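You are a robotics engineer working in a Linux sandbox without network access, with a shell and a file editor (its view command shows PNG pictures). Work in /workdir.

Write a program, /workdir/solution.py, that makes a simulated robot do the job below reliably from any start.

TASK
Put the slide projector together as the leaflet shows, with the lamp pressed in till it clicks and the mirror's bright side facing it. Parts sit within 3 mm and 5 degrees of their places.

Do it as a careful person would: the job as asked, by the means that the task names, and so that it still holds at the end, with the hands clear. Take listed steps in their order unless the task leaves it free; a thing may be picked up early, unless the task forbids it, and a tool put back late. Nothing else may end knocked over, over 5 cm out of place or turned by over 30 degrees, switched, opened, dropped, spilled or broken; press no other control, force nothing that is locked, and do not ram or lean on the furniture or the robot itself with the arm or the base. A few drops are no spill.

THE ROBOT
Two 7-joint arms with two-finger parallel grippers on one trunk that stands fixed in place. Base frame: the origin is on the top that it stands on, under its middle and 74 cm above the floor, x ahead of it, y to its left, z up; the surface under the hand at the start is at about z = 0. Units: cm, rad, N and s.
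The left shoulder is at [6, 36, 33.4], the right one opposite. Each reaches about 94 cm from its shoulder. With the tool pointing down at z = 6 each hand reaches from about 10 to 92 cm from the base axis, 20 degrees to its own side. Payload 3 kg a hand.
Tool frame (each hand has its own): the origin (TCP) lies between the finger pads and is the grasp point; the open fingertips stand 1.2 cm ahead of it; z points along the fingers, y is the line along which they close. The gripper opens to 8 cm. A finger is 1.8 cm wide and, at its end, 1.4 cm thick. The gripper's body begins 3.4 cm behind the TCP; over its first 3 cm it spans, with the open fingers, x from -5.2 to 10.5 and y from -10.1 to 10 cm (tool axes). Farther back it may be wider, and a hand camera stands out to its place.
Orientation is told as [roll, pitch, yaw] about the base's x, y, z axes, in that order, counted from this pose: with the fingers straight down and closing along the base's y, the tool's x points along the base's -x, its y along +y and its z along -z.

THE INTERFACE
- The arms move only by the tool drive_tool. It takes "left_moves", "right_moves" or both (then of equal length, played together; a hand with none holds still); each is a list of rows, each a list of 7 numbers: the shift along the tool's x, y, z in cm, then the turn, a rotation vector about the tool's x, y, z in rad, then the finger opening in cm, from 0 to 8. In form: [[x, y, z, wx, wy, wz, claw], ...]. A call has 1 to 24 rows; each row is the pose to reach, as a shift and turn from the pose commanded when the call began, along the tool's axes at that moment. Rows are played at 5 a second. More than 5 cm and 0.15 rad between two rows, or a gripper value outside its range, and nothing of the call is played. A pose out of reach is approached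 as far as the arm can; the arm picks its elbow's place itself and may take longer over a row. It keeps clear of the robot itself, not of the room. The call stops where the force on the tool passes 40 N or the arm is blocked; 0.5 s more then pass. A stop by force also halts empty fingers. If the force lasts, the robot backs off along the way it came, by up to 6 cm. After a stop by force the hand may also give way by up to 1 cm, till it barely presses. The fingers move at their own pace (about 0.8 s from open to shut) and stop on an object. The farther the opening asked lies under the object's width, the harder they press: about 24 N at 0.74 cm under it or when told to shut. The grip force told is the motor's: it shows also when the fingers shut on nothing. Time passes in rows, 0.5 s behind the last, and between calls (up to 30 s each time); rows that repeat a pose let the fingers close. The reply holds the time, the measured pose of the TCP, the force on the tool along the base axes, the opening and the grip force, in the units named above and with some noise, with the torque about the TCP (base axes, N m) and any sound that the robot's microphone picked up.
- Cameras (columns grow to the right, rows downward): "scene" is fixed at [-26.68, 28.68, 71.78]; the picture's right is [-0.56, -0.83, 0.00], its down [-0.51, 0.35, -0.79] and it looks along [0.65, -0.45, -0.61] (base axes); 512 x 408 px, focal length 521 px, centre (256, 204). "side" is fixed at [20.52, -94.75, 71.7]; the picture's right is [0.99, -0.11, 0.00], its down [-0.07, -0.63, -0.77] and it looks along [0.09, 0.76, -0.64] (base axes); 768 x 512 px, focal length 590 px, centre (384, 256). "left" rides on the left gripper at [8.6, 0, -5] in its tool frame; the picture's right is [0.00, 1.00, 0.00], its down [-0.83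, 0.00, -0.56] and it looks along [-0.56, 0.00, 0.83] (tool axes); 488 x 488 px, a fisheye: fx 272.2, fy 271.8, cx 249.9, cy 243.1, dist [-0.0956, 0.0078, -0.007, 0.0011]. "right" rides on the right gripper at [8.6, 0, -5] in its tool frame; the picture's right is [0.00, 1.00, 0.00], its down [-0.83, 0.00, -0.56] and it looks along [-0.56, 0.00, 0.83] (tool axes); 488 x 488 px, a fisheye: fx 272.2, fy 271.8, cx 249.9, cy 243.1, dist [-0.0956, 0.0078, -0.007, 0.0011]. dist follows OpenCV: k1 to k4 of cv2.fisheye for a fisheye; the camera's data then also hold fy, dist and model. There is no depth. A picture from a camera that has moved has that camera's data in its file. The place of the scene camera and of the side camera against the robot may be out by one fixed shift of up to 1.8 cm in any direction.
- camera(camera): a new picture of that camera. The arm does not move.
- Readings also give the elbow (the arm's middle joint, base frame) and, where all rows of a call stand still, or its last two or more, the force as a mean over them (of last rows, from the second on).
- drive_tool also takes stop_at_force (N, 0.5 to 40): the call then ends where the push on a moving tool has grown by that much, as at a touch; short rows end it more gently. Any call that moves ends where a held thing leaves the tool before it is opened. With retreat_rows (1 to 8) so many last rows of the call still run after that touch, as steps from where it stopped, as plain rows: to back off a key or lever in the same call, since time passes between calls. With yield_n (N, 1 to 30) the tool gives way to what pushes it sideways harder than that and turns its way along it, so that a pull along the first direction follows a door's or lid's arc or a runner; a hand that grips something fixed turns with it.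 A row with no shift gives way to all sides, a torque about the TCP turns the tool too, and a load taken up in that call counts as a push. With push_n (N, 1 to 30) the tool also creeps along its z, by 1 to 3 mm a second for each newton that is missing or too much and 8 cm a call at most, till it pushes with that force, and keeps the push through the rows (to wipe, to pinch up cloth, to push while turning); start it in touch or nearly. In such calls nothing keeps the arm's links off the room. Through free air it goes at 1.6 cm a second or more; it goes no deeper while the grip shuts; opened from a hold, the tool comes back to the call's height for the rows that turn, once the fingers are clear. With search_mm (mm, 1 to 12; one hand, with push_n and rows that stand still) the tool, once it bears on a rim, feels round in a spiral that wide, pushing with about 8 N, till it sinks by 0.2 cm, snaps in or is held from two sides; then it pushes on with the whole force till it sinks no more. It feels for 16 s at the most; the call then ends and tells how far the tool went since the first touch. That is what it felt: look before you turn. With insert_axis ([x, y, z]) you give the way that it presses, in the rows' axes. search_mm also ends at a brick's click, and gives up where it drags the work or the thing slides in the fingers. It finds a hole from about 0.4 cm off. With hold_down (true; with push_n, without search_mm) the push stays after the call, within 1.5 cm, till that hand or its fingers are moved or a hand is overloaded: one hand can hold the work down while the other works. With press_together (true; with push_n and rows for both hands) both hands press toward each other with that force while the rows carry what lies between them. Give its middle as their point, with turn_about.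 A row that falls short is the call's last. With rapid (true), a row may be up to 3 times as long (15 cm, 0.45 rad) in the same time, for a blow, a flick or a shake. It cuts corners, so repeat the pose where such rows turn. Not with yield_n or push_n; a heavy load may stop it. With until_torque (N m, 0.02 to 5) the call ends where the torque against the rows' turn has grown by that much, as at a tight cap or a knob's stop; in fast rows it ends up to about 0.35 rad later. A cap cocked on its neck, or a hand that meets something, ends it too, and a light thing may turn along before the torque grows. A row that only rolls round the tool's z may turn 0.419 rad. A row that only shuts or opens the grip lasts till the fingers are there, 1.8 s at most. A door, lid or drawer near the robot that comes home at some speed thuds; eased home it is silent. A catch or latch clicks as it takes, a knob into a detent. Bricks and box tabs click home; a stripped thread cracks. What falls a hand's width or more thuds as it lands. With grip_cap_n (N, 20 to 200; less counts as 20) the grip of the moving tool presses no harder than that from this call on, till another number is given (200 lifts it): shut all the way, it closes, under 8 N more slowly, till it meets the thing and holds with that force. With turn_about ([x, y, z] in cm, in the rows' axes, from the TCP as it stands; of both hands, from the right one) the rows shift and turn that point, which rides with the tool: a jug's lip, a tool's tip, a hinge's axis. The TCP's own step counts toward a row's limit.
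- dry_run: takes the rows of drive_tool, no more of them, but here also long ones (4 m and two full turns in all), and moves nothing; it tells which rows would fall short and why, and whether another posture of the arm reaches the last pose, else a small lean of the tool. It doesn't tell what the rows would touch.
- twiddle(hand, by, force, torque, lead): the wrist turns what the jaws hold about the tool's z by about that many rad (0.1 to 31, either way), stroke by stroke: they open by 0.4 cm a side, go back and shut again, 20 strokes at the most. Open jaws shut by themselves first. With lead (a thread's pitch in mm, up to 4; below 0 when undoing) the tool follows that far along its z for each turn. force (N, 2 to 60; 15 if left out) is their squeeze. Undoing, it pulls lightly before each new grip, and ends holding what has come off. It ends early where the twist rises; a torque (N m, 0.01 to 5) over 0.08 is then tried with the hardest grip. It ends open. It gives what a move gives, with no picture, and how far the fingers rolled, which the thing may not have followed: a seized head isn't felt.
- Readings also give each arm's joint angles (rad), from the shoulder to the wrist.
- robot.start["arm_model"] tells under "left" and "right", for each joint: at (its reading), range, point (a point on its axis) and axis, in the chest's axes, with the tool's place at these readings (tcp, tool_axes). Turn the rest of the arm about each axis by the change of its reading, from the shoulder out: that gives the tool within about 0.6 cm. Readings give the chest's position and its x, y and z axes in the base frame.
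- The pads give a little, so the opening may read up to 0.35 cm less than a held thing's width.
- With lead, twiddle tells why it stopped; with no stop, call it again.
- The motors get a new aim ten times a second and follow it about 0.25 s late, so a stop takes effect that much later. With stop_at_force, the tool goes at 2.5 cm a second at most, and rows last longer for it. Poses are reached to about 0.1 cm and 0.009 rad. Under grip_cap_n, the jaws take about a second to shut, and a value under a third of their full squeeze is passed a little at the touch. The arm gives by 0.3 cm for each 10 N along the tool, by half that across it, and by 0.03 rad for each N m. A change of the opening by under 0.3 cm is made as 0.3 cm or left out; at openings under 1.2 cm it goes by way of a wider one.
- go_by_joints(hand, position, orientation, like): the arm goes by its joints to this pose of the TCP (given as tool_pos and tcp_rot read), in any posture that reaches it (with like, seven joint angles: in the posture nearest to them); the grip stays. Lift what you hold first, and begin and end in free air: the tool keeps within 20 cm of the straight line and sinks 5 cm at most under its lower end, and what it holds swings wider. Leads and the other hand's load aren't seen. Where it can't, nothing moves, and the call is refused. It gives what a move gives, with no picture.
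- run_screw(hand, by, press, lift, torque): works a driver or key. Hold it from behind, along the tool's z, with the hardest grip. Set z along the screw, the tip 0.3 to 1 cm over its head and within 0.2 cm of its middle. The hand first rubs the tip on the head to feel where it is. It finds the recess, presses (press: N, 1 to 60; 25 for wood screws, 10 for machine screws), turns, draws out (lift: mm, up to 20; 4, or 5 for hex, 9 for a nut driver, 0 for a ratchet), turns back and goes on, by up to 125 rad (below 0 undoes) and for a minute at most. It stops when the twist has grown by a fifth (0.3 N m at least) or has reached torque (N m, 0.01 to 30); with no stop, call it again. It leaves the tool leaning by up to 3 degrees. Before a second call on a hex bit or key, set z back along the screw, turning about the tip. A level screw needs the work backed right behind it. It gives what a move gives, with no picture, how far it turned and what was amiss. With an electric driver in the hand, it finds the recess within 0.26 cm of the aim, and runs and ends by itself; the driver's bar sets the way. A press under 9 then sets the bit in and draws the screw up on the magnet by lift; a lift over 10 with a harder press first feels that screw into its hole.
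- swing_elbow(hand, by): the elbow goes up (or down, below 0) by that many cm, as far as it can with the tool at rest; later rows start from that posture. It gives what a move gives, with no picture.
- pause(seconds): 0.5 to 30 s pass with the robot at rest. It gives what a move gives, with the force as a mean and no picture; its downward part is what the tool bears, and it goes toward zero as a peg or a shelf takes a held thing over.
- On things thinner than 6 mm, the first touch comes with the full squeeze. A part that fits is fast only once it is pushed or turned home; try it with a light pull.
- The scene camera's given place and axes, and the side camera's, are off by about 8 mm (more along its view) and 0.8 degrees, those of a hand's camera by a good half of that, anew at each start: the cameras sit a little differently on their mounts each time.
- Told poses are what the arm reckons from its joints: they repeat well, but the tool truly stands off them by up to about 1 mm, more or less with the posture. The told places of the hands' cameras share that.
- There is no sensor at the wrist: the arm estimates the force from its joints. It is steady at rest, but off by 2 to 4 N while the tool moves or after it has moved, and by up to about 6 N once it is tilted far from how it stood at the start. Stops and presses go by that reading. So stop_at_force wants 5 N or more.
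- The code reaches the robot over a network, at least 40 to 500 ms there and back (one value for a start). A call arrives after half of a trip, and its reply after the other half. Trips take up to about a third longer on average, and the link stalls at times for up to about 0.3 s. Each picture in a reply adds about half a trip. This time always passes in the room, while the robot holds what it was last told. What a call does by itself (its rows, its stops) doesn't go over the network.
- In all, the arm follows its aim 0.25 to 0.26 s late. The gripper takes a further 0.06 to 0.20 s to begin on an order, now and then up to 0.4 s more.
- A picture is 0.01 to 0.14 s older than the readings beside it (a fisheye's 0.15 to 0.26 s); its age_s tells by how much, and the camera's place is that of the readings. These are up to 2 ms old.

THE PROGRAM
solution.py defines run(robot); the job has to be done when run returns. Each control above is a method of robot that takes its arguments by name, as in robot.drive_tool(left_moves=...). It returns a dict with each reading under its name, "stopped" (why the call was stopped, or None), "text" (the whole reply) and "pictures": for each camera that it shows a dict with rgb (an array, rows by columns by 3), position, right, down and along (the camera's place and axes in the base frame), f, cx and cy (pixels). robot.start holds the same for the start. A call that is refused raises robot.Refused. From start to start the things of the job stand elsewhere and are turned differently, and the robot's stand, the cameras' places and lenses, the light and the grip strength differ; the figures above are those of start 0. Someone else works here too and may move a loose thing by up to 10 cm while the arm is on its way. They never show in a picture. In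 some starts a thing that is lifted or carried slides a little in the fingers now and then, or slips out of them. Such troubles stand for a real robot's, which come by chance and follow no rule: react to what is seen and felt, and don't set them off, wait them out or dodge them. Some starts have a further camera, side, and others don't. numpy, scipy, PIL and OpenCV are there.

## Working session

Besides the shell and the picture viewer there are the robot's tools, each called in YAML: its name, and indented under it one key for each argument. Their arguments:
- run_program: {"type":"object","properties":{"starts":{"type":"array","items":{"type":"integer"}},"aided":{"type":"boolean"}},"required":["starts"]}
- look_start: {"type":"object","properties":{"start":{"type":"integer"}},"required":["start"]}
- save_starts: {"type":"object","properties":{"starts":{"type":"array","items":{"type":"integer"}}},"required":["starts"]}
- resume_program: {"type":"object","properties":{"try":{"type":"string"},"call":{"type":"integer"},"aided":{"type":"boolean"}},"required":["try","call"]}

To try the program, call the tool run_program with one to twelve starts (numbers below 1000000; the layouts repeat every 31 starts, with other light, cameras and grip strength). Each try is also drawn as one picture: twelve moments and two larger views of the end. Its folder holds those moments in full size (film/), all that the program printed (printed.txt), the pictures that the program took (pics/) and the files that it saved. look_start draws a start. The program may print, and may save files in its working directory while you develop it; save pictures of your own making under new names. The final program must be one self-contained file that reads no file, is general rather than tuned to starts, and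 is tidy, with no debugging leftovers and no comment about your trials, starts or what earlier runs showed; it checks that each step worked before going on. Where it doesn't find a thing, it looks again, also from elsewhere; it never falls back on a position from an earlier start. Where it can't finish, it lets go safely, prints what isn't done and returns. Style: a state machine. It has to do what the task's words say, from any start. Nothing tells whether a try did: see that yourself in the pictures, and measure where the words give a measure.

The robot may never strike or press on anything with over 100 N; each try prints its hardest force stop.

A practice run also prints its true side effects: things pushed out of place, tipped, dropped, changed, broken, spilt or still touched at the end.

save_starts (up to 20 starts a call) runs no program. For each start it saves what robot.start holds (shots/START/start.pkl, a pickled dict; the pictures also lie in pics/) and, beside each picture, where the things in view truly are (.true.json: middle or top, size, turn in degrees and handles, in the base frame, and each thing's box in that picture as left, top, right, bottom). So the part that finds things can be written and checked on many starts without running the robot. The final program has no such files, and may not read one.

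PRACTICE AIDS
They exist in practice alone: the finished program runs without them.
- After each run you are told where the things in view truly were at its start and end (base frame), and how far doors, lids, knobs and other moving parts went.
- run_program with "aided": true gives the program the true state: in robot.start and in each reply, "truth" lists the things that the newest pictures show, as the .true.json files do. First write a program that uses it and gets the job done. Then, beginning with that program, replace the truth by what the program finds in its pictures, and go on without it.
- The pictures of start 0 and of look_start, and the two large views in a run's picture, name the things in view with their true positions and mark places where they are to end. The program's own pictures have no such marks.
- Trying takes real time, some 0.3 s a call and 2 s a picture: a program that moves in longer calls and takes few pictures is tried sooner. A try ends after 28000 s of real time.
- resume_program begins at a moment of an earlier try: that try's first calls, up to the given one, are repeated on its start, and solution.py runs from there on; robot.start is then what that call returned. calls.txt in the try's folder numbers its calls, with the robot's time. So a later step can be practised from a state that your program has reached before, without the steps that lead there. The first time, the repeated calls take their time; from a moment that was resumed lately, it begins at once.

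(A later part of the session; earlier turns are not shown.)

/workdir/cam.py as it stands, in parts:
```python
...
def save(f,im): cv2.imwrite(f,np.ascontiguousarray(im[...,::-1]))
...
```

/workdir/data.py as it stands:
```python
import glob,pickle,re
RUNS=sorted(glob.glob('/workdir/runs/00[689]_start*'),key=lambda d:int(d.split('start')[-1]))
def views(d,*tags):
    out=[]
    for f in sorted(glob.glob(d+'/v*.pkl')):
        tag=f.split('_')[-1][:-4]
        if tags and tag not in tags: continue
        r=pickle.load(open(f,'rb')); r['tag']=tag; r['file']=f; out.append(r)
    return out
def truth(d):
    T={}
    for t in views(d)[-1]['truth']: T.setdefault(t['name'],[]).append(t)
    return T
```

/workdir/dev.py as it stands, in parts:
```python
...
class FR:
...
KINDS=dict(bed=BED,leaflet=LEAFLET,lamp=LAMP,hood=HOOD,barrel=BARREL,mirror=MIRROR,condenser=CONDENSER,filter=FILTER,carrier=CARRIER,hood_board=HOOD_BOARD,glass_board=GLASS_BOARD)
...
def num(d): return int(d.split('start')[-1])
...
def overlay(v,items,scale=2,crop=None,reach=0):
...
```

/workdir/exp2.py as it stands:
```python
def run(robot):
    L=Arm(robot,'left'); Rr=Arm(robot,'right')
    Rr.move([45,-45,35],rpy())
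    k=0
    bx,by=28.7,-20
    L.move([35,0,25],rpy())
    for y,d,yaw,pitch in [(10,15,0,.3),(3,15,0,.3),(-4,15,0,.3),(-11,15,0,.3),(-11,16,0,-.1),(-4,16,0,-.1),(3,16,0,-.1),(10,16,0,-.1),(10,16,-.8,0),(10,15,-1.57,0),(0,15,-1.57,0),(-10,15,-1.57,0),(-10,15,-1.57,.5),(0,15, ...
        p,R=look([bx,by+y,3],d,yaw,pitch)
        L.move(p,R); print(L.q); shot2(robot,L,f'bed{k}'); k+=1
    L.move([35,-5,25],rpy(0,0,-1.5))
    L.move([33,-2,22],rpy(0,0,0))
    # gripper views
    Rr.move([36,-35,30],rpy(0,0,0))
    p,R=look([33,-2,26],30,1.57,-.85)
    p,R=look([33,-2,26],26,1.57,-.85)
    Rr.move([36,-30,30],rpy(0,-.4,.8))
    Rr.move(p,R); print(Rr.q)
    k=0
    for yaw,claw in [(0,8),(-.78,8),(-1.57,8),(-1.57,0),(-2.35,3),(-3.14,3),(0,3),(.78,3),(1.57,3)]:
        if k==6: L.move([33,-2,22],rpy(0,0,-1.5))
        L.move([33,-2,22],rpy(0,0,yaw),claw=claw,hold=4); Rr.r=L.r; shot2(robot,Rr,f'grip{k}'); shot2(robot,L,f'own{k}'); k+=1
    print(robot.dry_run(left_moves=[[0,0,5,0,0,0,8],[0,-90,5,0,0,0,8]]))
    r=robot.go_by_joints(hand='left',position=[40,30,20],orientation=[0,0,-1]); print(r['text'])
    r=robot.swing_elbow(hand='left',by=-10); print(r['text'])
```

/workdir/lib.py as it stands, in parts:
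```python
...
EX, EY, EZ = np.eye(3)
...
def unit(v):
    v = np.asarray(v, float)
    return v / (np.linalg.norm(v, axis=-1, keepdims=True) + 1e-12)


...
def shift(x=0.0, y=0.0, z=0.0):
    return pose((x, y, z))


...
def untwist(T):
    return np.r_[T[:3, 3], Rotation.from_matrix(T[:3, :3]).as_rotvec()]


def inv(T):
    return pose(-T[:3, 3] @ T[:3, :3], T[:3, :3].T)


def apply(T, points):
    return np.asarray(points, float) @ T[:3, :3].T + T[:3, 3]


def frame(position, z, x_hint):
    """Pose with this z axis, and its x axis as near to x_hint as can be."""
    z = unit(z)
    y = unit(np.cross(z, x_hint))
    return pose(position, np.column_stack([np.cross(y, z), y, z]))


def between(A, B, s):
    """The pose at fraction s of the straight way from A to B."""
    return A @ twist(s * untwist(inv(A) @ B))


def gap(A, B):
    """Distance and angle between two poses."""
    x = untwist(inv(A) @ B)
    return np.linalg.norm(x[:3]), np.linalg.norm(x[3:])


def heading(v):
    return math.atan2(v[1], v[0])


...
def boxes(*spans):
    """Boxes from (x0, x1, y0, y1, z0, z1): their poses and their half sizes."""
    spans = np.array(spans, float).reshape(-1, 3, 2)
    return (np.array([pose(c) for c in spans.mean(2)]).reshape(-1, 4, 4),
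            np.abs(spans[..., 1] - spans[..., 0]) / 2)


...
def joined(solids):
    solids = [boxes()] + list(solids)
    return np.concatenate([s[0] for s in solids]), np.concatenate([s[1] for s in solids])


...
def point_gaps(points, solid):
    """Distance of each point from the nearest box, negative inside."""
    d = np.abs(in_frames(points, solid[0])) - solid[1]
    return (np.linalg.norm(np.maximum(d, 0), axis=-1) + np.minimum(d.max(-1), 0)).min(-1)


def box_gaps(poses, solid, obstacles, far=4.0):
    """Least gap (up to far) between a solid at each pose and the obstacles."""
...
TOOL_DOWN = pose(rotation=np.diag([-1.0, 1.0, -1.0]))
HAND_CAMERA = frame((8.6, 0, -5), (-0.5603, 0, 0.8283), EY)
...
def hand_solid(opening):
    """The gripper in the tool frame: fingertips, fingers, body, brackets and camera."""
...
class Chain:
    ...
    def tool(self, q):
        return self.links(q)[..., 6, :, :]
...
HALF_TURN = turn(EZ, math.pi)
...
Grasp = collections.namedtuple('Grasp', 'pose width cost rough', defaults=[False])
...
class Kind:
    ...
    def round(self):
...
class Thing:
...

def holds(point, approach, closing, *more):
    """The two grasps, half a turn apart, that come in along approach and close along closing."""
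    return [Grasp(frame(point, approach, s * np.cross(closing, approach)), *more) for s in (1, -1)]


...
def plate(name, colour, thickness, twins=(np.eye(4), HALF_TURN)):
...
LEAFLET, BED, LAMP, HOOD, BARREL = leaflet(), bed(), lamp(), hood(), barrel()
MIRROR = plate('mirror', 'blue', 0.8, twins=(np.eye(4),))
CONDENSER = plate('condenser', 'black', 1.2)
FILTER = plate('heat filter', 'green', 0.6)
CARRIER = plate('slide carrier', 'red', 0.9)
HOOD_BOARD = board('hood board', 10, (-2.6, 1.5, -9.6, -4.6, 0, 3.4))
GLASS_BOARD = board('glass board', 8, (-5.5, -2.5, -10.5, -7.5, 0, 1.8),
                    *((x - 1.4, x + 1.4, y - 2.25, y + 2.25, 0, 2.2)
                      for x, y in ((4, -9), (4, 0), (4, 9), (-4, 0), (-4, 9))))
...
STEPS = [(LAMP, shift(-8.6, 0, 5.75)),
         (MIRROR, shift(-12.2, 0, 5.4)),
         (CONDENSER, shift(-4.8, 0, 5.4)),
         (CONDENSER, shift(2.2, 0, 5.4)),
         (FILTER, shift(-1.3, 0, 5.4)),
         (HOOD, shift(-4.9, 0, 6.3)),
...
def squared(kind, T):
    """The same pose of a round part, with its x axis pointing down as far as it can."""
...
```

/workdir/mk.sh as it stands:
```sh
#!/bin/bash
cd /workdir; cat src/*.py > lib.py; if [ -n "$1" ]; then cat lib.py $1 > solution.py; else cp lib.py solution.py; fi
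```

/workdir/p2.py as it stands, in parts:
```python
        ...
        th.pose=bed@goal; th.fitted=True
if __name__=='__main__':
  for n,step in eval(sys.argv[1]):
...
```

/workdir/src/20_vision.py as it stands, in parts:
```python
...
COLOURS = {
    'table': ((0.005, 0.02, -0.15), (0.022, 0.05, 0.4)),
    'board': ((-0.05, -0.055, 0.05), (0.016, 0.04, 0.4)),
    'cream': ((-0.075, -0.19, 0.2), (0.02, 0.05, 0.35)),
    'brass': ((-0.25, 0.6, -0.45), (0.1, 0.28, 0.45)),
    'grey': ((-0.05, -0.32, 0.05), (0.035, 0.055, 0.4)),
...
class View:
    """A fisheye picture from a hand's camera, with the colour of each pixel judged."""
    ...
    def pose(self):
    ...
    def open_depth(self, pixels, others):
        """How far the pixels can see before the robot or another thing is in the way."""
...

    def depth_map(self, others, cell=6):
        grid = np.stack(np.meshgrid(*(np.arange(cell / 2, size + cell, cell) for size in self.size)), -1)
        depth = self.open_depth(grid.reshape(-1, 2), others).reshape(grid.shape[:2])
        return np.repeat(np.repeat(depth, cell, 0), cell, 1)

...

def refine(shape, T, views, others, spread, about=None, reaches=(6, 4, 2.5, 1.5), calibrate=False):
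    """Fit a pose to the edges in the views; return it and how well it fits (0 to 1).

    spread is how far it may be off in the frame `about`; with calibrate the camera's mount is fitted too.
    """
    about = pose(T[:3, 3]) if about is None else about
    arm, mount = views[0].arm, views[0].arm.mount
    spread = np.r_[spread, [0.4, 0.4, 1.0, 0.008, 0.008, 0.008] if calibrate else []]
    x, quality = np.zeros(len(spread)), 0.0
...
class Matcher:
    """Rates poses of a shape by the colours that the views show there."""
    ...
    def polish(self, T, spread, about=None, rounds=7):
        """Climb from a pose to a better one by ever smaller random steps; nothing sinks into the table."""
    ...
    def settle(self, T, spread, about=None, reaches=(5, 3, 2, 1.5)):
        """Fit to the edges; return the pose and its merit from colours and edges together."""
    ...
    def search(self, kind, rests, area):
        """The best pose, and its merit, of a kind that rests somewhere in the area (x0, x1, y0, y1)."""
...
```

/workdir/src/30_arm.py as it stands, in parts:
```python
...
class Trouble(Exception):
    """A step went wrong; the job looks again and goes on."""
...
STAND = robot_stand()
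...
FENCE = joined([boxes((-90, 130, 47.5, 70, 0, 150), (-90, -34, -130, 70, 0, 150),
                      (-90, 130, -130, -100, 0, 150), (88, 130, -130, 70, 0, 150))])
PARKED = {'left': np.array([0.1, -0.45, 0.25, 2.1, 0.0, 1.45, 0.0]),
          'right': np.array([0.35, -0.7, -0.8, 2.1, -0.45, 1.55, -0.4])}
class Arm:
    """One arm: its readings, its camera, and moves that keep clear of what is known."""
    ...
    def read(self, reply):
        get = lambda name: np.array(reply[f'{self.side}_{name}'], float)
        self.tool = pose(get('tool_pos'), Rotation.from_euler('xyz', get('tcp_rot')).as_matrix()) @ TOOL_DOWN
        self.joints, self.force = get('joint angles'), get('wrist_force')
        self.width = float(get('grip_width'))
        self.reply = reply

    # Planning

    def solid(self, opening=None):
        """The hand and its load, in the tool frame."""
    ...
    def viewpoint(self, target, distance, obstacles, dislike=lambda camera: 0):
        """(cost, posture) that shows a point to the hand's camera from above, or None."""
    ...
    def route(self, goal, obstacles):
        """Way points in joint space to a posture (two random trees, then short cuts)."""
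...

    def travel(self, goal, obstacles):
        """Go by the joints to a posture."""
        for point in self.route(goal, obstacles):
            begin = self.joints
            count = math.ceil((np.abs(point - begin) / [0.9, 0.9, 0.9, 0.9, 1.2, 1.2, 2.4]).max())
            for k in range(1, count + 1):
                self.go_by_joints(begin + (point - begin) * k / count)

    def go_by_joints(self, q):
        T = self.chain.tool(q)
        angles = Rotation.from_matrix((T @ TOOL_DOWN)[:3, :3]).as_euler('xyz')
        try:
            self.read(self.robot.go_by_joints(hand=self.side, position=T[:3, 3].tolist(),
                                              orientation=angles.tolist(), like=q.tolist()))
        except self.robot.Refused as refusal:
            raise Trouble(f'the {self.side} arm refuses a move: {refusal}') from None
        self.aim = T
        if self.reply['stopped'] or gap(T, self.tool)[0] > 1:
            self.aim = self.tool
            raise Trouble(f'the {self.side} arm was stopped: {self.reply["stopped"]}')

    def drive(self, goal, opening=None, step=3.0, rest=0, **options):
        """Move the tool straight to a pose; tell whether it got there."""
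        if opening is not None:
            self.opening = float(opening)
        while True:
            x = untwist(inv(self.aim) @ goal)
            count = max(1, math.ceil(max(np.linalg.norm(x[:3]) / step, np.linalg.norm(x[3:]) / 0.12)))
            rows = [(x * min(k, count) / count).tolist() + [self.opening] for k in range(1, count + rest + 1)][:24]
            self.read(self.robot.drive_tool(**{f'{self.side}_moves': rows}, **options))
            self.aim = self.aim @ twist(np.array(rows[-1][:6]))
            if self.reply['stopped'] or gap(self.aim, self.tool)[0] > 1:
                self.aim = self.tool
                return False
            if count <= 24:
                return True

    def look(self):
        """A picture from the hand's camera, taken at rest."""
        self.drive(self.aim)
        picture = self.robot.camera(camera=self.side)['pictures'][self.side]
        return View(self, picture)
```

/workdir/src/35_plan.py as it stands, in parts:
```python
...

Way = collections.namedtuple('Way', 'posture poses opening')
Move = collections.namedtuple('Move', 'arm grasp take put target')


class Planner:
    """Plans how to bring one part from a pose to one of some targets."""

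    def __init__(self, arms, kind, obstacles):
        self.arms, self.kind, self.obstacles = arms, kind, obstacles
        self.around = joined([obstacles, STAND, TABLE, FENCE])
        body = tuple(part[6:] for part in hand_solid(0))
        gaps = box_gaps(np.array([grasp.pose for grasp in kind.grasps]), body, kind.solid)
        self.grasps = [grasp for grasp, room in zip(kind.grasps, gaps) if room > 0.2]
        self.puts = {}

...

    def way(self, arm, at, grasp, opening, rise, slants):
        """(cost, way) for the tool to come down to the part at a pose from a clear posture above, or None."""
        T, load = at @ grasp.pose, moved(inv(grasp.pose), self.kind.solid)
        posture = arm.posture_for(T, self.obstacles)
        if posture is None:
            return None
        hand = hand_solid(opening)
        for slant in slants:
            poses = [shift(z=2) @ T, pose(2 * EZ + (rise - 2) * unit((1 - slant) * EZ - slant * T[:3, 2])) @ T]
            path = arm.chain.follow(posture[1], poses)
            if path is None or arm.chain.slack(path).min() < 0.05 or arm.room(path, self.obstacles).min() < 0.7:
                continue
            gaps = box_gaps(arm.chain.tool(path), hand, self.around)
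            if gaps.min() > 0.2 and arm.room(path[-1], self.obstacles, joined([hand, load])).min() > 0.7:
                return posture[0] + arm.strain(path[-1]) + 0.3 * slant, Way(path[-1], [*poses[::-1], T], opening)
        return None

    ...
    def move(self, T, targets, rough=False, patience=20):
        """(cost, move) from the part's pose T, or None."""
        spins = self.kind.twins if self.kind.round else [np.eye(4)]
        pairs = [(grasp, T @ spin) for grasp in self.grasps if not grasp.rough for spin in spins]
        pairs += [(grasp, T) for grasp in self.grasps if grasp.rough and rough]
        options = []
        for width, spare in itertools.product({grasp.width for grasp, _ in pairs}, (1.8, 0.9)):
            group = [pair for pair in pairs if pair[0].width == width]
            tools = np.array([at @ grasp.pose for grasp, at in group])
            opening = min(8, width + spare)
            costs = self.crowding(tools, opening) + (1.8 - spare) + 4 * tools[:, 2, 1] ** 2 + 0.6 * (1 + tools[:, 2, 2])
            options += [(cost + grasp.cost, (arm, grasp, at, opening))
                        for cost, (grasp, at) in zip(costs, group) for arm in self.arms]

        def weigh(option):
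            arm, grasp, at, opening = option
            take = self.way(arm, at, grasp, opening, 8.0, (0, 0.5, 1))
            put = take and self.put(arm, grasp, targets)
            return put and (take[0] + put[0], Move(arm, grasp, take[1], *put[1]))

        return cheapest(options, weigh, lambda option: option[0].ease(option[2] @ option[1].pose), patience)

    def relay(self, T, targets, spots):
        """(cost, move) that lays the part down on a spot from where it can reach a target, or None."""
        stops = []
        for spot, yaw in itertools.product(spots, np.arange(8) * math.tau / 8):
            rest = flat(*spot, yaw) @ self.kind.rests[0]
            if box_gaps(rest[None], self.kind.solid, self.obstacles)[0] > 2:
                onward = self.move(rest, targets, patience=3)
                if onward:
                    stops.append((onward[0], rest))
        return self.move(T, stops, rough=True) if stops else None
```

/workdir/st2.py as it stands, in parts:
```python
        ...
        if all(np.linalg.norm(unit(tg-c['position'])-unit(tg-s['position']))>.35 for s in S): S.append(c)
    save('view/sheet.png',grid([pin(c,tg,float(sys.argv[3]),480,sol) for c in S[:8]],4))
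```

```bash
cd /workdir && cat > src/28_scene.py <<'E'
# --------------------------------------------------------------------------
# What stands where
# --------------------------------------------------------------------------

WORK_AREA = (4, 72, -76, 36)
LEAST_MERIT = 0.33


def around(point, radius):
    return point[0] - radius, point[0] + radius, point[1] - radius, point[1] + radius


class Scene:
    """The things found so far."""

    def __init__(self):
        self.things = []

    def others(self, *left_out):
        return [thing for thing in self.things if thing not in left_out]

    def obstacles(self, *left_out):
        return joined(thing.solid for thing in self.others(*left_out))

    def loose(self, kind=None):
        """The parts that are not fitted yet, all of them or those of one kind."""
        return [thing for thing in self.things if thing.kind.grasps and not thing.fitted and kind in (None, thing.kind)]

    def find(self, kind, views, area=WORK_AREA, rests=None):
        """Search the views for one more thing of a kind; return it, or None."""
        T, merit = Matcher(kind.shape, views, self.things).search(kind, rests or kind.rests[:1], area)
        if merit < LEAST_MERIT:
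            return None
        self.things.append(Thing(kind, squared(kind, T), list(views)))
        return self.things[-1]

    def follow(self, thing, view):
        """Refine a part's pose with a new view; tell whether it is still about where it was."""
        kind, others = thing.kind, self.others(thing)
        matcher = Matcher(kind.shape, [view], others)
        spread = np.array([0.3, 0.3, *np.multiply(kind.play, 0.3), 0.08])
        T, merit = max((matcher.settle(T, spread) for T in (thing.pose, matcher.polish(thing.pose, spread))),
                       key=lambda fit: fit[1])
        if merit < LEAST_MERIT:
            return False
        views = thing.views[-4:] + [view]
        joint = refine(kind.shape, T, views, others, [0.5, 0.5, *kind.play, 0.1], reaches=(3, 2, 1.5))[0]
        if matcher.settle(joint, spread / 20, reaches=(1.5,))[1] > 0.85 * merit:
            T = joint
        else:
            views = [view]
        thing.pose, thing.views = squared(kind, T), views
        if kind is MIRROR and bright_side(thing.pose, view, others) < -0.2:
            thing.pose = thing.pose @ HALF_TURN
        return True

    def update(self, view):
        """Follow the loose parts that a view shows well; one that has gone is searched for nearby."""
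        for thing in self.loose():
            if view.shows_well(thing, self.others(thing)) and not self.follow(thing, view):
                self.things.remove(thing)
                found = self.find(thing.kind, [view], around(thing.pose[:, 3], 13), thing.kind.rests)
                if found and not self.follow(found, view):
                    self.things.remove(found)

    def clear_spots(self, obstacles, bed, count=5):
        """Places on the bare table, near the bed, with room around them."""
        grid = np.stack(np.meshgrid(np.arange(16, bed[0, 3] + 26, 2), np.arange(-48, 49, 2) + bed[1, 3], [0]), -1)
        grid = grid.reshape(-1, 3)
        room = point_gaps(grid + EZ / 2, joined([obstacles, STAND, FENCE]))
        merit = np.minimum(room, 11) - 0.08 * np.linalg.norm(grid - bed[:3, 3], axis=1)
        spots = []
        while len(spots) < count:
            spots.append(grid[np.argmax(merit)])
            merit[np.linalg.norm(grid - spots[-1], axis=1) < 13] = -np.inf
        return spots


def bright_side(T, view, others):
    """From 1 where the view shows the mirror's bright side to be its +x side, to -1 for its -x side."""
    eye = apply(inv(T), view.pose[:3, 3])
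    side = np.sign(eye[0])
    window = apply(T, [(0.45 * side, y, z) for y in np.linspace(-1.2, 1.2, 7) for z in np.linspace(-0.8, 1.4, 7)])
    local = apply(inv(view.pose), window)
    pixels = view.pixels(local)
    seen = view.open_depth(pixels, others) > np.linalg.norm(local, axis=1)
    if seen.mean() < 0.4 or abs(unit(eye)[0]) < 0.25:
        return 0.0
    x, y = (pixels[seen] + 0.5).astype(int).T
    return side * (1 - 2 * view.chance[y, x, list(COLOURS).index('blue')].mean())


E
python3 - <<'E'
s=open('/workdir/src/20_vision.py').read()
s=s.replace('''    def depth_map(self''','''    def shows_well(self, thing, others, within=27):
        """Whether a thing is near, and mostly in sight."""
        local = apply(inv(self.pose) @ thing.pose, thing.kind.shape.spots[0][:60])
        distance = np.linalg.norm(local, axis=1)
        return distance.mean() < within and np.mean(self.open_depth(self.pixels(local), others) > distance) > 0.7

    def depth_map(self''')
open('/workdir/src/20_vision.py','w').write(s)

s=open('/workdir/src/30_arm.py').read()
a=s.index('    def travel('); b=s.index('    def drive(')
s=s[:a]+'''    def travel(self, goal, obstacles):
        """Go by the joints to a posture."""
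        for point in self.route(goal, obstacles):
            begin = self.joints
            count = math.ceil((np.abs(point - begin) / [0.9, 0.9, 0.9, 0.9, 1.2, 1.2, 2.4]).max())
            for k in range(1, count + 1):
                self.go_by_joints(begin + (point - begin) * k / count)

    def go_by_joints(self, q, halvings=2):
        """One stretch of a route; a refused one is halved, and in the end driven straight."""
        T = self.chain.tool(q)
        angles = Rotation.from_matrix((T @ TOOL_DOWN)[:3, :3]).as_euler('xyz')
        try:
            self.read(self.robot.go_by_joints(hand=self.side, position=T[:3, 3].tolist(),
                                              orientation=angles.tolist(), like=q.tolist()))
            self.aim = T
        except self.robot.Refused:
            if halvings:
                for part in ((self.joints + q) / 2, q):
                    self.go_by_joints(part, halvings - 1)
            else:
                self.drive(T)
        if self.reply['stopped'] or gap(T, self.tool)[0] > 1:
            self.aim = self.tool
            raise Trouble(f'the {self.side} arm was stopped on its way: {self.reply["stopped"]}')

    def can_drive(self, poses):
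        """Whether the robot itself finds the straight way through the poses within reach."""
        rows = [untwist(inv(self.aim) @ T).tolist() + [self.opening] for T in poses]
        return 'would fall short' not in self.robot.dry_run(**{f'{self.side}_moves': rows})['text']

'''+s[b:]
s=s.replace('''    def look(self):
        """A picture from the hand's camera, taken at rest."""
        self.drive(self.aim)
''','''    def set_jaws(self, opening):
        self.drive(self.aim, opening, rest=2)

    def look(self):
        """A picture from the hand's camera, taken at rest."""
        self.drive(self.aim)
''')
s=s.replace('''        self.reply = reply

''','''        self.reply = reply
        if self.held:
            self.held.pose = self.tool @ self.grip

''')
open('/workdir/src/30_arm.py','w').write(s)
E
cat > src/40_job.py <<'E'
# --------------------------------------------------------------------------
# The job: a state machine. Each state is a method that returns the next one.
# --------------------------------------------------------------------------

# Until the table is surveyed, the arms keep above anything that may stand on it.
ANY_PART = boxes((-20, 80, -100, 50, 0, 11.5))
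ANY_LEAFLET = boxes((36, 80, -60, 20, 0, 28))
LOW_PARTS = boxes((10, 80, -100, 50, 0, 5))
OVERVIEWS = {'left': ((33, 18, 0), (33, -6, 0)), 'right': ((33, -56, 0), (33, -30, 0))}
TROUBLES_PER_STEP = 12


class Job:

    def __init__(self, robot):
        self.arms = Arm(robot, 'left'), Arm(robot, 'right')
        self.arms[0].other, self.arms[1].other = self.arms[::-1]
        self.scene = Scene()
        self.views = []
        self.bed = None
        self.step = 0
        self.part, self.move = None, None
        self.troubles = 0
        self.shunned = collections.Counter()

    def run(self):
        state = self.survey
        while state:
            try:
                state = state()
            except Trouble as trouble:
                print(f'{self.kind.name}: {trouble}')
                self.troubles += 1
                state = self.recover if self.troubles <= TROUBLES_PER_STEP else self.give_up
            except Stuck as reason:
                print(reason)
                state = self.give_up

    @property
    def kind(self):
        return STEPS[min(self.step, len(STEPS) - 1)][0]

    @property
    def goal(self):
        return self.bed.pose @ STEPS[self.step][1]

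    # Helpers

    def travel(self, arm, posture, obstacles=None):
        """Park the other arm, then go to a posture."""
        if obstacles is None:
            obstacles = joined([self.scene.obstacles(arm.held), LOW_PARTS])
        for mover, goal in ((arm.other, PARKED[arm.other.side]), (arm, posture)):
            if np.abs(mover.joints - goal).max() > 0.1 or mover is arm:
                mover.travel(goal, obstacles)

    def look_at(self, point, distance, arms=None, dislike=lambda camera: 0, obstacles=None):
        """A view of a point by the arm that gets there most easily."""
        if obstacles is None:
            obstacles = joined([self.scene.obstacles(), ANY_PART])
        options = [(arm.viewpoint(np.array(point, float), distance, obstacles, dislike), arm) for arm in arms or self.arms]
        options = [(*found, arm) for found, arm in options if found]
        if not options:
            raise Trouble('there is no place to look from')
        _, posture, arm = min(options, key=lambda option: option[0])
        self.travel(arm, posture, obstacles)
        return arm.look()

    def planner(self, part, *left_out):
        return Planner(self.arms, part.kind, self.scene.obstacles(part, *left_out), self.shunned)

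    def places(self, part):
        """The part's poses in the projector."""
        goal = next(goal for kind, goal in STEPS[self.step:] if kind is part.kind)
        return [(0, self.bed.pose @ goal @ twin) for twin in part.kind.twins]

    def plan(self, part, *left_out):
        """The best move for a part, to its place or else to a better spot; None if there is none."""
        planner, places = self.planner(part, *left_out), self.places(part)
        options = [planner.move(part.pose, places)]
        if not options[0] or options[0][0] > 7:
            relay = planner.relay(part.pose, places, self.scene.clear_spots(planner.obstacles, self.bed.pose))
            options.append(relay and (relay[0] + 3, relay[1]))
        return min(filter(None, options), key=lambda option: option[0], default=(0, None))[1]

    # States

    def survey(self):
        """Look over the table with both hands, and find the leaflet and the bed."""
        obstacles = joined([ANY_PART, ANY_LEAFLET])
        for arm in self.arms:
            arm.drive(shift(z=max(0, 37 - arm.tool[2, 3])) @ arm.aim, step=4.5)
        self.scene, self.views = Scene(), []
        for arm in self.arms:
            for point in OVERVIEWS[arm.side]:
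                toward = lambda camera: 3 * np.linalg.norm(unit(camera[:3, 3] - point) - (0.3, 0, 0.95))
                self.views.append(self.look_at(point, 44 + 3 * self.troubles, [arm], toward, obstacles))
        if not (self.scene.find(LEAFLET, self.views) and self.scene.find(BED, self.views)):
            raise Trouble('the leaflet or the bed is not in sight')
        return self.calibrate

    def calibrate(self):
        """Look at the bed from several sides: that tells where it is and how each camera sits."""
        leaflet, bed = self.scene.things
        spread, poses = [1, 1, 0.01, 0.001, 0.001, 0.1], []
        for arm in self.arms[::-1]:
            near = []
            for _ in range(3):
                alike = lambda camera: sum(4 * max(0, 1.4 - gap(camera, view.pose)[1]) ** 2 for view in near)
                near.append(self.look_at(bed.pose[:3, 3] + 3 * EZ, 22, [arm], alike))
            T, _ = refine(BED.shape, bed.pose, near, [leaflet], spread, reaches=(14, 10, 6, 4), calibrate=True)
            views = near + [view for view in self.views if view.arm is arm]
            T, quality = refine(BED.shape, T, views, [leaflet], spread, reaches=(4, 2.5, 1.5, 1.5), calibrate=True)
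            if quality < 0.2:
                raise Trouble('the bed does not fit the pictures')
            poses.append(T)
        bed.pose = between(*poses, 0.5)
        leaflet.pose, _ = refine(LEAFLET.shape, leaflet.pose, self.views, [bed], [1, 1, 0.1, 0.005, 0.005, 0.05])
        self.bed = bed
        return self.take_stock

    def take_stock(self):
        """Find the parts and their boards in the overviews."""
        find = lambda kind, area=WORK_AREA: self.scene.find(kind, self.views, area)
        find(HOOD)
        plates = [plate for plate in map(find, (MIRROR, FILTER, CARRIER, CONDENSER, CONDENSER)) if plate]
        if plates:
            find(GLASS_BOARD, around(np.median([plate.pose[:3, 3] for plate in plates], axis=0), 9))
        for kind in (HOOD_BOARD, BARREL, LAMP):
            find(kind)
        return self.choose

    def choose(self):
        """Take up the next step of the leaflet, and plan the move for its part."""
        if self.step == len(STEPS):
            return self.finish
        parts = self.scene.loose(self.kind)
        if not parts:
            return self.seek
        for self.part in parts:
            self.move = self.plan(self.part)
            if self.move:
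                return self.approach
        return self.make_room

    def seek(self):
        """Look for the missing part: first where it was last, then all over the table."""
        points = [self.part.pose[:3, 3] * (1, 1, 0)] * 2 if self.part and self.part.kind is self.kind else []
        points += [self.bed.pose[:3, 3] + (x, y, 0) for y in (25, 0, -25, 45, -45) for x in (10, -8)]
        views = []
        for point in points:
            alike = lambda camera: sum(0.3 * max(0, 14 - gap(camera, view.pose)[0]) for view in views)
            views.append(self.look_at(point, 28, dislike=alike))
            self.scene.update(views[-1])
            if self.scene.loose(self.kind) or self.scene.find(self.kind, views[-2:], around(point, 24), self.kind.rests):
                return self.choose
        raise Trouble('it is nowhere to be seen')

    def make_room(self):
        """The part is boxed in: set a neighbour aside."""
        neighbours = [thing for thing in self.scene.loose() if 0 < gap(thing.pose, self.part.pose)[0] < 18]
        for neighbour in sorted(neighbours, key=lambda thing: gap(thing.pose, self.part.pose)[0]):
            if self.plan(self.part, neighbour):
                planner = self.planner(neighbour)
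                spots = self.scene.clear_spots(self.scene.obstacles(), self.bed.pose)
                relay = planner.relay(neighbour.pose, self.places(neighbour), spots)
                if relay:
                    self.part, self.move = neighbour, relay[1]
                    return self.approach
        raise Trouble('no grasp reaches it')

    def approach(self):
        """Go above the part and look whether the plan still holds."""
        arm, take, before = self.move.arm, self.move.take, self.part.pose
        self.travel(arm, take.posture)
        arm.set_jaws(take.opening)
        self.scene.update(arm.look())
        if self.part not in self.scene.things:
            raise Trouble('it is no longer where it was')
        distance, angle = gap(before, self.part.pose)
        take = take.moved_to(self.part.pose @ inv(before) @ take.poses[-1])
        if distance > 1.5 or angle > 0.3 or not self.planner(self.part).still_clear(take):
            raise Trouble('it lies otherwise than planned for')
        if not arm.can_drive(take.poses):
            self.shunned[arm.side, id(self.move.grasp)] += 5
            raise Trouble('the arm does not reach that grasp')
        self.move = self.move._replace(take=take)
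        return self.grasp

    def grasp(self):
        """Go down, shut the jaws, check the width and lift."""
        arm, grasp, (hover, above, contact) = self.move.arm, self.move.grasp, self.move.take.poses
        self.shunned[arm.side, id(grasp)] += 1
        arm.drive(hover)
        if not (arm.drive(above, step=0.5, stop_at_force=9) and arm.drive(contact, step=0.25, stop_at_force=9)):
            if gap(arm.tool, contact)[0] > 0.5:
                raise Trouble('the hand met something on its way down')
        arm.set_jaws(0)
        least = min(grasp.width, 0.8 * self.part.kind.girth) if grasp.rough else grasp.width
        if not least - 0.4 < arm.width < grasp.width + 0.6:
            arm.set_jaws(self.move.take.opening)
            raise Trouble('the jaws missed it')
        arm.held, arm.grip = self.part, inv(grasp.pose)
        self.shunned[arm.side, id(grasp)] -= 1
        if not (arm.drive(above, step=1) and arm.drive(hover, step=2)):
            raise Trouble('the lift was stopped')
        return self.carry

    def carry(self):
        self.travel(self.move.arm, self.move.put.posture)
        return self.lower

    def lower(self):
        """See how the part sits in the fingers, line it up and lower it till it rests."""
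        arm, part, put, target = self.move.arm, self.part, self.move.put, self.move.target
        view = arm.look()
        spread = [0.4, 0.03, 0.4, 0.01, 0.2, 0.3 if self.move.grasp.rough else 0.01]
        matcher = Matcher(part.kind.shape, [view], self.scene.others(part))
        T, merit = matcher.settle(part.pose, spread, arm.tool)
        arm.grip = inv(arm.tool) @ T
        part.pose = T
        if self.move.final:
            before = self.bed.pose
            local, _ = refine(BED.shape, before, [view], self.scene.others(self.bed), [0.2, 0.2, 0.02, 0.001, 0.001, 0.004],
                              reaches=(3, 2, 1.5))
            target = local @ inv(before) @ target
        put = put.moved_to(target @ inv(arm.grip))
        hover, above, contact = put.poses
        arm.drive(hover)
        arm.drive(shift(z=-0.4) @ contact, step=0.4, stop_at_force=8)
        if arm.tool[2, 3] - contact[2, 3] > 0.35 + (part.kind is LAMP) * 0.4:
            arm.drive(hover)
            raise Trouble('it does not go in')
        self.move = self.move._replace(put=put)
        return self.release

    def release(self):
        arm, put = self.move.arm, self.move.put
        arm.held = None
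        arm.set_jaws(put.opening)
        arm.drive(put.poses[0], step=1.5)
        self.part.pose, self.part.views = squared(self.part.kind, self.move.target), []
        return self.inspect if self.move.final else self.choose

    def inspect(self):
        self.scene.follow(self.part, self.move.arm.look())
        self.part.fitted, self.part.pose = True, self.goal
        return self.press if self.kind is LAMP else self.advance

    def press(self):
        """Press the lamp home with the shut fingertips."""
        planner = self.planner(self.part)
        tip = Grasp(frame((0, 0, 4.55), -EZ, EX), 0, 0)
        options = [(planner.put(arm, tip, self.places(self.part)), arm) for arm in self.arms]
        (_, (way, _)), arm = min((option for option in options if option[0]), key=lambda option: option[0][0])
        self.travel(arm, way.posture)
        arm.set_jaws(0)
        arm.drive(way.poses[1])
        arm.drive(shift(z=-1.5) @ way.poses[2], step=0.15, stop_at_force=32)
        arm.drive(way.poses[0])
        return self.advance

    def advance(self):
        print(f'{self.kind.name}: fitted')
        self.step, self.troubles = self.step + 1, 0
        return self.choose

    def recover(self):
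        """After a trouble: go on with a part that is still held, else lift the hand and look again."""
        if not self.bed:
            return self.survey
        for arm in self.arms:
            if arm.held and arm.width > 0.3:
                return self.carry
            if arm.held:
                self.scene.things.remove(arm.held)
                arm.held = None
            if arm.tool[2, 3] < 10:
                arm.drive(shift(z=10 - arm.tool[2, 3]) @ arm.aim, step=1)
        return self.choose

    def finish(self):
        self.travel(self.arms[0], PARKED['left'])
        print('The projector is assembled.')

    def give_up(self):
        print('Not done:', ', '.join(kind.name for kind, _ in STEPS[self.step:]))


def run(robot):
    Job(robot).run()
E
python3 - <<'E'
s=open('/workdir/src/35_plan.py').read()
s=s.replace('''Way = collections.namedtuple('Way', 'posture poses opening')
Move = collections.namedtuple('Move', 'arm grasp take put target')
''','''Move = collections.namedtuple('Move', 'arm grasp take put target final', defaults=[True])


class Way(collections.namedtuple('Way', 'posture poses opening')):
    """A posture above a part, the tool's poses from there down to it, and the jaws' opening."""

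    def moved_to(self, T):
        return self._replace(poses=[pose(P[:3, 3] - self.poses[-1][:3, 3]) @ T for P in self.poses])
''')
s=s.replace('''    def __init__(self, arms, kind, obstacles):
        self.arms, self.kind, self.obstacles = arms, kind, obstacles
''','''    def __init__(self, arms, kind, obstacles, shunned):
        self.arms, self.kind, self.obstacles, self.shunned = arms, kind, obstacles, shunned
''')
s=s.replace("options += [(cost + grasp.cost, (arm, grasp, at, opening))","options += [(cost + grasp.cost + self.shunned[arm.side, id(grasp)], (arm, grasp, at, opening))")
s=s.replace('''    def way(self''','''    def still_clear(self, way):
        """Whether the hand keeps off everything along a way."""
        tools = np.array([between(A, B, s) for A, B in zip(way.poses, way.poses[1:]) for s in (0.25, 0.5, 0.75, 1)])
        return box_gaps(tools, hand_solid(way.opening), self.around, 1).min() > 0.03

    def way(self''')
s=s.replace('''        return self.move(T, stops, rough=True) if stops else None
''','''        best = self.move(T, stops, rough=True) if stops else None
        return best and (best[0], best[1]._replace(final=False))
''')
open('/workdir/src/35_plan.py','w').write(s)
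E
cat > tail.py <<'E'

# ---- development wrapper ----
import pickle, time, sys
np.set_printoptions(precision=2,suppress=True,linewidth=200)
LOG=open('log.txt','w'); NV=[0]; STATE=['']; JOB=[None]; TRUTH={}
def log(*a): print(*a,file=LOG,flush=True)
class Spy:
    def __init__(s,r): s.r=r; s.start=r.start; s.Refused=r.Refused; s.n=0
    def __getattr__(s,n):
        def f(**kw):
            try: rep=getattr(s.r,n)(**kw)
            except s.r.Refused as e: log('   REFUSED',n,str(e)[:200]); raise
            s.n+=1
            if 'truth' in rep: TRUTH['t']=rep['truth']
            if n=='dry_run':
                if 'short' in rep['text']: log('   dry',rep['text'][:250])
            elif n!='camera':
                side=kw.get('hand') or ('left' if 'left_moves' in kw else 'right'); g=lambda k:np.array(rep[side+'_'+k])
                extra={k:v for k,v in rep.items() if not k.startswith(('left','right','chest','text','pictures','truth')) and k!='t' and v}
                log('   #%d %s %s t%.0f'%(s.n,n[:5],side[0],rep['t']),g('tool_pos'),'F',g('wrist_force').round(0),'w',g('grip_width'),{k:v for k,v in kw.items() if k not in('hand','position','orientation','like') and not k.endswith('moves')} or '',extra or '')
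            return rep
        return f
_View=View.__init__
def _view(self,arm,pic):
    _View(self,arm,pic); j=JOB[0]; self.n=NV[0]
    pickle.dump(dict(pic=pic,side=arm.side,tool=arm.tool,q=arm.joints,oq=arm.other.joints,width=arm.width,mount=arm.mount,truth=TRUTH.get('t'),step=j.step,
        things=[(t.kind.name,t.pose,t.fitted) for t in j.scene.things],held=arm.held and arm.held.kind.name,grip=arm.grip),open(f'v{NV[0]:03d}_{STATE[0]}.pkl','wb')); log('   view',NV[0]); NV[0]+=1
View.__init__=_view
_settle=Matcher.settle
def _s(self,T,spread,about=None,**k):
    r=_settle(self,T,spread,about,**k)
    if sys._getframe(1).f_code.co_name not in('<genexpr>',) or sys._getframe(2).f_code.co_name!='search':
        nm=[x.name for x in(BED,LAMP,HOOD,BARREL,MIRROR,CONDENSER,FILTER,CARRIER) if x.shape is self.shape]
        A=pose(T[:3,3]) if about is None else about
        log('      settle',nm,'%.2f'%r[1],r[0][:3,3],untwist(inv(A)@r[0]@inv(T)@A))
    return r
Matcher.settle=_s
_search=Matcher.search
def _se(self,kind,rests,area):
    t0=time.process_time(); T,m=_search(self,kind,rests,area); log('      search',kind.name,'%.2f'%m,T is not None and (T[:3,3],T[:3,kind.axis]),'%.0fs'%(time.process_time()-t0)); return T,m
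Matcher.search=_se
_bs=bright_side
def bright_side(*a):
    r=_bs(*a); log('      bright %.2f'%r); return r
def _wrap(name):
    f=getattr(Job,name)
    def g(self):
        STATE[0]=name.replace('_',''); log(name,self.kind.name,'cpu %.0f'%time.process_time())
        try: r=f(self)
        except Trouble as e: log('TROUBLE',e); raise
        if name in('choose','make_room') and r.__name__=='approach':
            m=self.move; log('   move',self.part.kind.name,m.arm.side,'final' if m.final else 'relay','w',m.grasp.width,'rough'*m.grasp.rough,m.grasp.pose[:3,3],m.grasp.pose[:3,2],'take',m.take.poses[-1][:3,3],m.take.poses[-1][:3,2],m.take.opening,'put',m.put.poses[-1][:3,3],m.put.poses[-1][:3,2],m.put.opening)
        if name=='calibrate': log('   bed',self.bed.pose[:3,3],heading(self.bed.pose[:,0]),[untwist(a.mount) for a in self.arms])
        return r
    g.__name__=name; setattr(Job,name,g)
for _n in list(vars(Job))[list(vars(Job)).index('survey'):]:
    if not _n.startswith('_'): _wrap(_n)
def run(robot):
    JOB[0]=Job(Spy(robot)); JOB[0].run()
E
./mk.sh tail.py; python3 -c "
from dev import *
import time
fr=FR(0); j=Job(fr); obs=joined([ANY_PART,ANY_LEAFLET])
for arm in j.arms:
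    arm.joints=PARKED[arm.side]
    for point in OVERVIEWS[arm.side]:
        toward = lambda camera: 3 * np.linalg.norm(unit(camera[:3, 3] - point) - (0.3, 0, 0.95)); t0=time.time()
        c,q=arm.viewpoint(np.array(point,float),44,obs,toward); C=arm.chain.tool(q)@HAND_CAMERA; arm.joints=q; print(c,q,C[:3,3],C[:3,2],C[:3,1],time.time()-t0)
"
```

```text
0.8735213598815446 [ 0.396  0.096  0.14   1.897 -0.072  1.71  -0.716] [46.88  19.774 41.716] [-0.24  -0.225 -0.944] [ 0.404 -0.908  0.114] 0.05843830108642578
0.8892526391530275 [ 0.755  0.644  0.096  1.087  0.053  1.965 -0.411] [46.88  -4.226 41.716] [-0.24  -0.225 -0.944] [ 0.404 -0.908  0.114] 0.03866124153137207
0.8610705540306083 [-0.206 -0.203 -0.207  2.188 -0.212  1.573 -0.355] [ 35.43  -56.     43.933] [ 0.144 -0.    -0.99 ] [ 0.99  -0.     0.144] 0.04651212692260742
0.802474638307491 [ 0.106 -0.317  0.027  2.301  0.064  1.604  0.117] [ 35.43  -30.     43.933] [ 0.144  0.    -0.99 ] [ 0.99  -0.     0.144] 0.04776263236999512
```

run_program:
  starts: [7]
  aided: true

```text
start 7: the program ran to its end; ended at 67 s after 46 calls; force stops 0; side effects: none; picture: runs/012_start7/film.png
truly, at the start (base frame, cm): lamp mirror middle [42.7, 16.5, 4.3], turned -90.0 degrees; condenser lens middle [42.7, 8.5, 4.3], turned -90.0 degrees; heat filter middle [33.7, 16.5, 4.3], turned -90.0 degrees; condenser lens middle [33.7, 8.5, 4.3], turned -90.0 degrees; slide carrier middle [24.7, 8.5, 4.3], turned -90.0 degrees; lens barrel middle [44.2, -25.7, 2.1], turned 90.0 degrees; lamp hood middle [44.9, -54.0, 5.8], turned -15.0 degrees; projector lamp middle [48.3, 25.2, 1.3], turned 100.0 degrees; projector leaflet middle [60.1, -14.8, 13.3], turned -91.0 degrees; projector bed middle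 [33.7, -15.0, 2.9], turned -90.0 degrees; projector hood board middle [31.5, -47.0, 1.7], turned -97.0 degrees; projector glass board middle [33.7, 12.5, 1.1], turned -90.0 degrees
truly, at the end (base frame, cm): lamp mirror middle [42.7, 16.5, 4.3], turned -90.0 degrees; condenser lens middle [42.7, 8.5, 4.3], turned -90.0 degrees; heat filter middle [33.7, 16.5, 4.3], turned -90.0 degrees; condenser lens middle [33.7, 8.5, 4.3], turned -90.0 degrees; slide carrier middle [24.7, 8.5, 4.3], turned -90.0 degrees; lens barrel middle [44.2, -25.7, 2.1], turned 90.0 degrees; lamp hood middle [44.9, -54.0, 5.8], turned -15.0 degrees; projector lamp middle [48.3, 25.2, 1.3], turned 100.0 degrees; projector leaflet middle [60.1, -14.8, 13.3], turned -91.0 degrees; record player platter middle [98.5, 36.0, 12.7], turned to -0.0 degrees (shut 0.0, open 360.0)
truly, parts that move: record player platter turns from 0 (shut) to 360 (open) degrees: -0 at the start, -0 to -0 on the way, -0 at the end
lamp: no grasp reaches it
lamp: no grasp reaches it
lamp: no grasp reaches it
lamp: no grasp reaches it
lamp: no grasp reaches it
lamp: no grasp reaches it
lamp: no grasp reaches it
lamp: no grasp reaches it
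lamp: no grasp reaches it
lamp: no grasp reaches it
lamp: no grasp reaches it
lamp: no grasp reaches it
lamp: no grasp reaches it
Not done: lamp, mirror, condenser, condenser, heat filter, hood, slide carrier, lens barrel
```

```bash
cd /workdir && grep -v "#" runs/012_start7/log.txt | head -50; cat runs/012_start7/calls.txt | tail -5
```

```text
survey lamp cpu 1
   view 0
   view 1
   view 2
   view 3
      search leaflet 0.46 (array([ 50.35, -15.95,   0.05]), array([ 1.  , -0.01,  0.  ])) 1s
      search bed 0.42 (array([65.88,  0.69,  0.06]), array([ 1., -0.,  0.])) 2s
calibrate lamp cpu 6
   view 4
   view 5
   view 6
   view 7
   view 8
   view 9
   bed [66.4   1.18  0.06] -0.014125174275346685 [array([-0.21,  0.38, -2.  ,  0.  , -0.  ,  0.  ]), array([ 0.28, -0.12, -0.2 , -0.  ,  0.  ,  0.01])]
take_stock lamp cpu 11
      search hood 0.47 (array([ 44.98, -53.82,   4.42]), array([ 0.96, -0.26,  0.  ])) 2s
      search mirror 0.41 (array([43.41, 16.21,  4.45]), array([-0.02,  1.  ,  0.  ])) 1s
      search heat filter 0.53 (array([34.51, 16.57,  4.84]), array([-0.02,  1.  ,  0.09])) 1s
      search slide carrier 0.52 (array([25.57,  8.4 ,  4.14]), array([ 0.02, -1.  , -0.04])) 1s
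      search condenser 0.42 (array([43.43,  8.7 ,  3.84]), array([-0.03, -1.  , -0.04])) 2s
      search condenser 0.41 (array([43.37,  8.63,  3.88]), array([0.03, 1.  , 0.02])) 2s
      search glass board 0.42 (array([33.59, 12.63,  0.07]), array([ 1., -0., -0.])) 1s
      search hood board 0.47 (array([ 31.95, -46.75,   0.02]), array([ 0.99, -0.14, -0.  ])) 2s
      search lens barrel 0.41 (array([ 44.31, -26.31,   3.11]), array([-0.05,  1.  ,  0.04])) 1s
      search lamp 0.47 (array([48.81, 24.83,  2.53]), array([0.99, 0.14, 0.04])) 1s
choose lamp cpu 29
make_room lamp cpu 45
TROUBLE no grasp reaches it
recover lamp cpu 108
choose lamp cpu 108
make_room lamp cpu 123
TROUBLE no grasp reaches it
recover lamp cpu 180
choose lamp cpu 180
make_room lamp cpu 195
TROUBLE no grasp reaches it
recover lamp cpu 250
choose lamp cpu 250
make_room lamp cpu 264
TROUBLE no grasp reaches it
recover lamp cpu 320
choose lamp cpu 320
make_room lamp cpu 334
TROUBLE no grasp reaches it
recover lamp cpu 392
choose lamp cpu 392
make_room lamp cpu 407
TROUBLE no grasp reaches it
recover lamp cpu 467
42 63.1 s go_by_joints
43 64.8 s go_by_joints
44 66.3 s go_by_joints
45 67.0 s drive_tool
46 67.1 s camera
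```

```bash
cd /workdir && cat > rp.py <<'E'
from dev import *
import glob,sys
BYNAME={k.name:k for k in KINDS.values()}
def rundir(s): return sorted(glob.glob('/workdir/runs/*'+s+'*' if '_' in s else '/workdir/runs/'+s+'_*'))[-1]
def load(d,sel=None,mount='last'):
    fr=FR(num(d)); A={k:Arm(fr,k) for k in('left','right')}; A['left'].other,A['right'].other=A['right'],A['left']; V=[]
    fs=sorted(glob.glob(d+'/v*.pkl')); R=[pickle.load(open(f,'rb')) for f in fs]
    for n,(f,r) in enumerate(zip(fs,R)):
        if sel is not None and n not in sel: continue
        a=A[r['side']]; a.tool,a.joints,a.width=r['tool'],r['q'],r['width']; a.other.joints=r['oq']; a.other.tool=a.other.chain.tool(r['oq'])
        v=View(a,r['pic']); v.tag=f.split('_')[-1][:-4]; v.side=r['side']; v.n=n; v.r=r
        v.things=[Thing(BYNAME[k],P,[],ft) for k,P,ft in r['things']]; V.append(v)
    if mount=='last':
        for r in R: A[r['side']].mount=r['mount']
    return A,V
def show(V,scale=1,n=4,crop=None,things=True,f='view/sheet.png'):
    ims=[]
    for v in V:
        im=overlay(v,v.things if things is True else things or [],scale,crop); cv2.putText(im,'%d %s'%(v.n,v.tag),(5,18),0,.6,(255,255,0),2); ims.append(im)
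    save(f,grid(ims,n))
if __name__=='__main__':
    d=rundir(sys.argv[1]); A,V=load(d,eval(sys.argv[2])); sc=float(sys.argv[3]) if len(sys.argv)>3 else 1
    show(V,sc,int(4/sc),things=len(sys.argv)<5)
E
OMP_NUM_THREADS=1 python3 rp.py 012 "range(8)"
```

```text
(no output)
```

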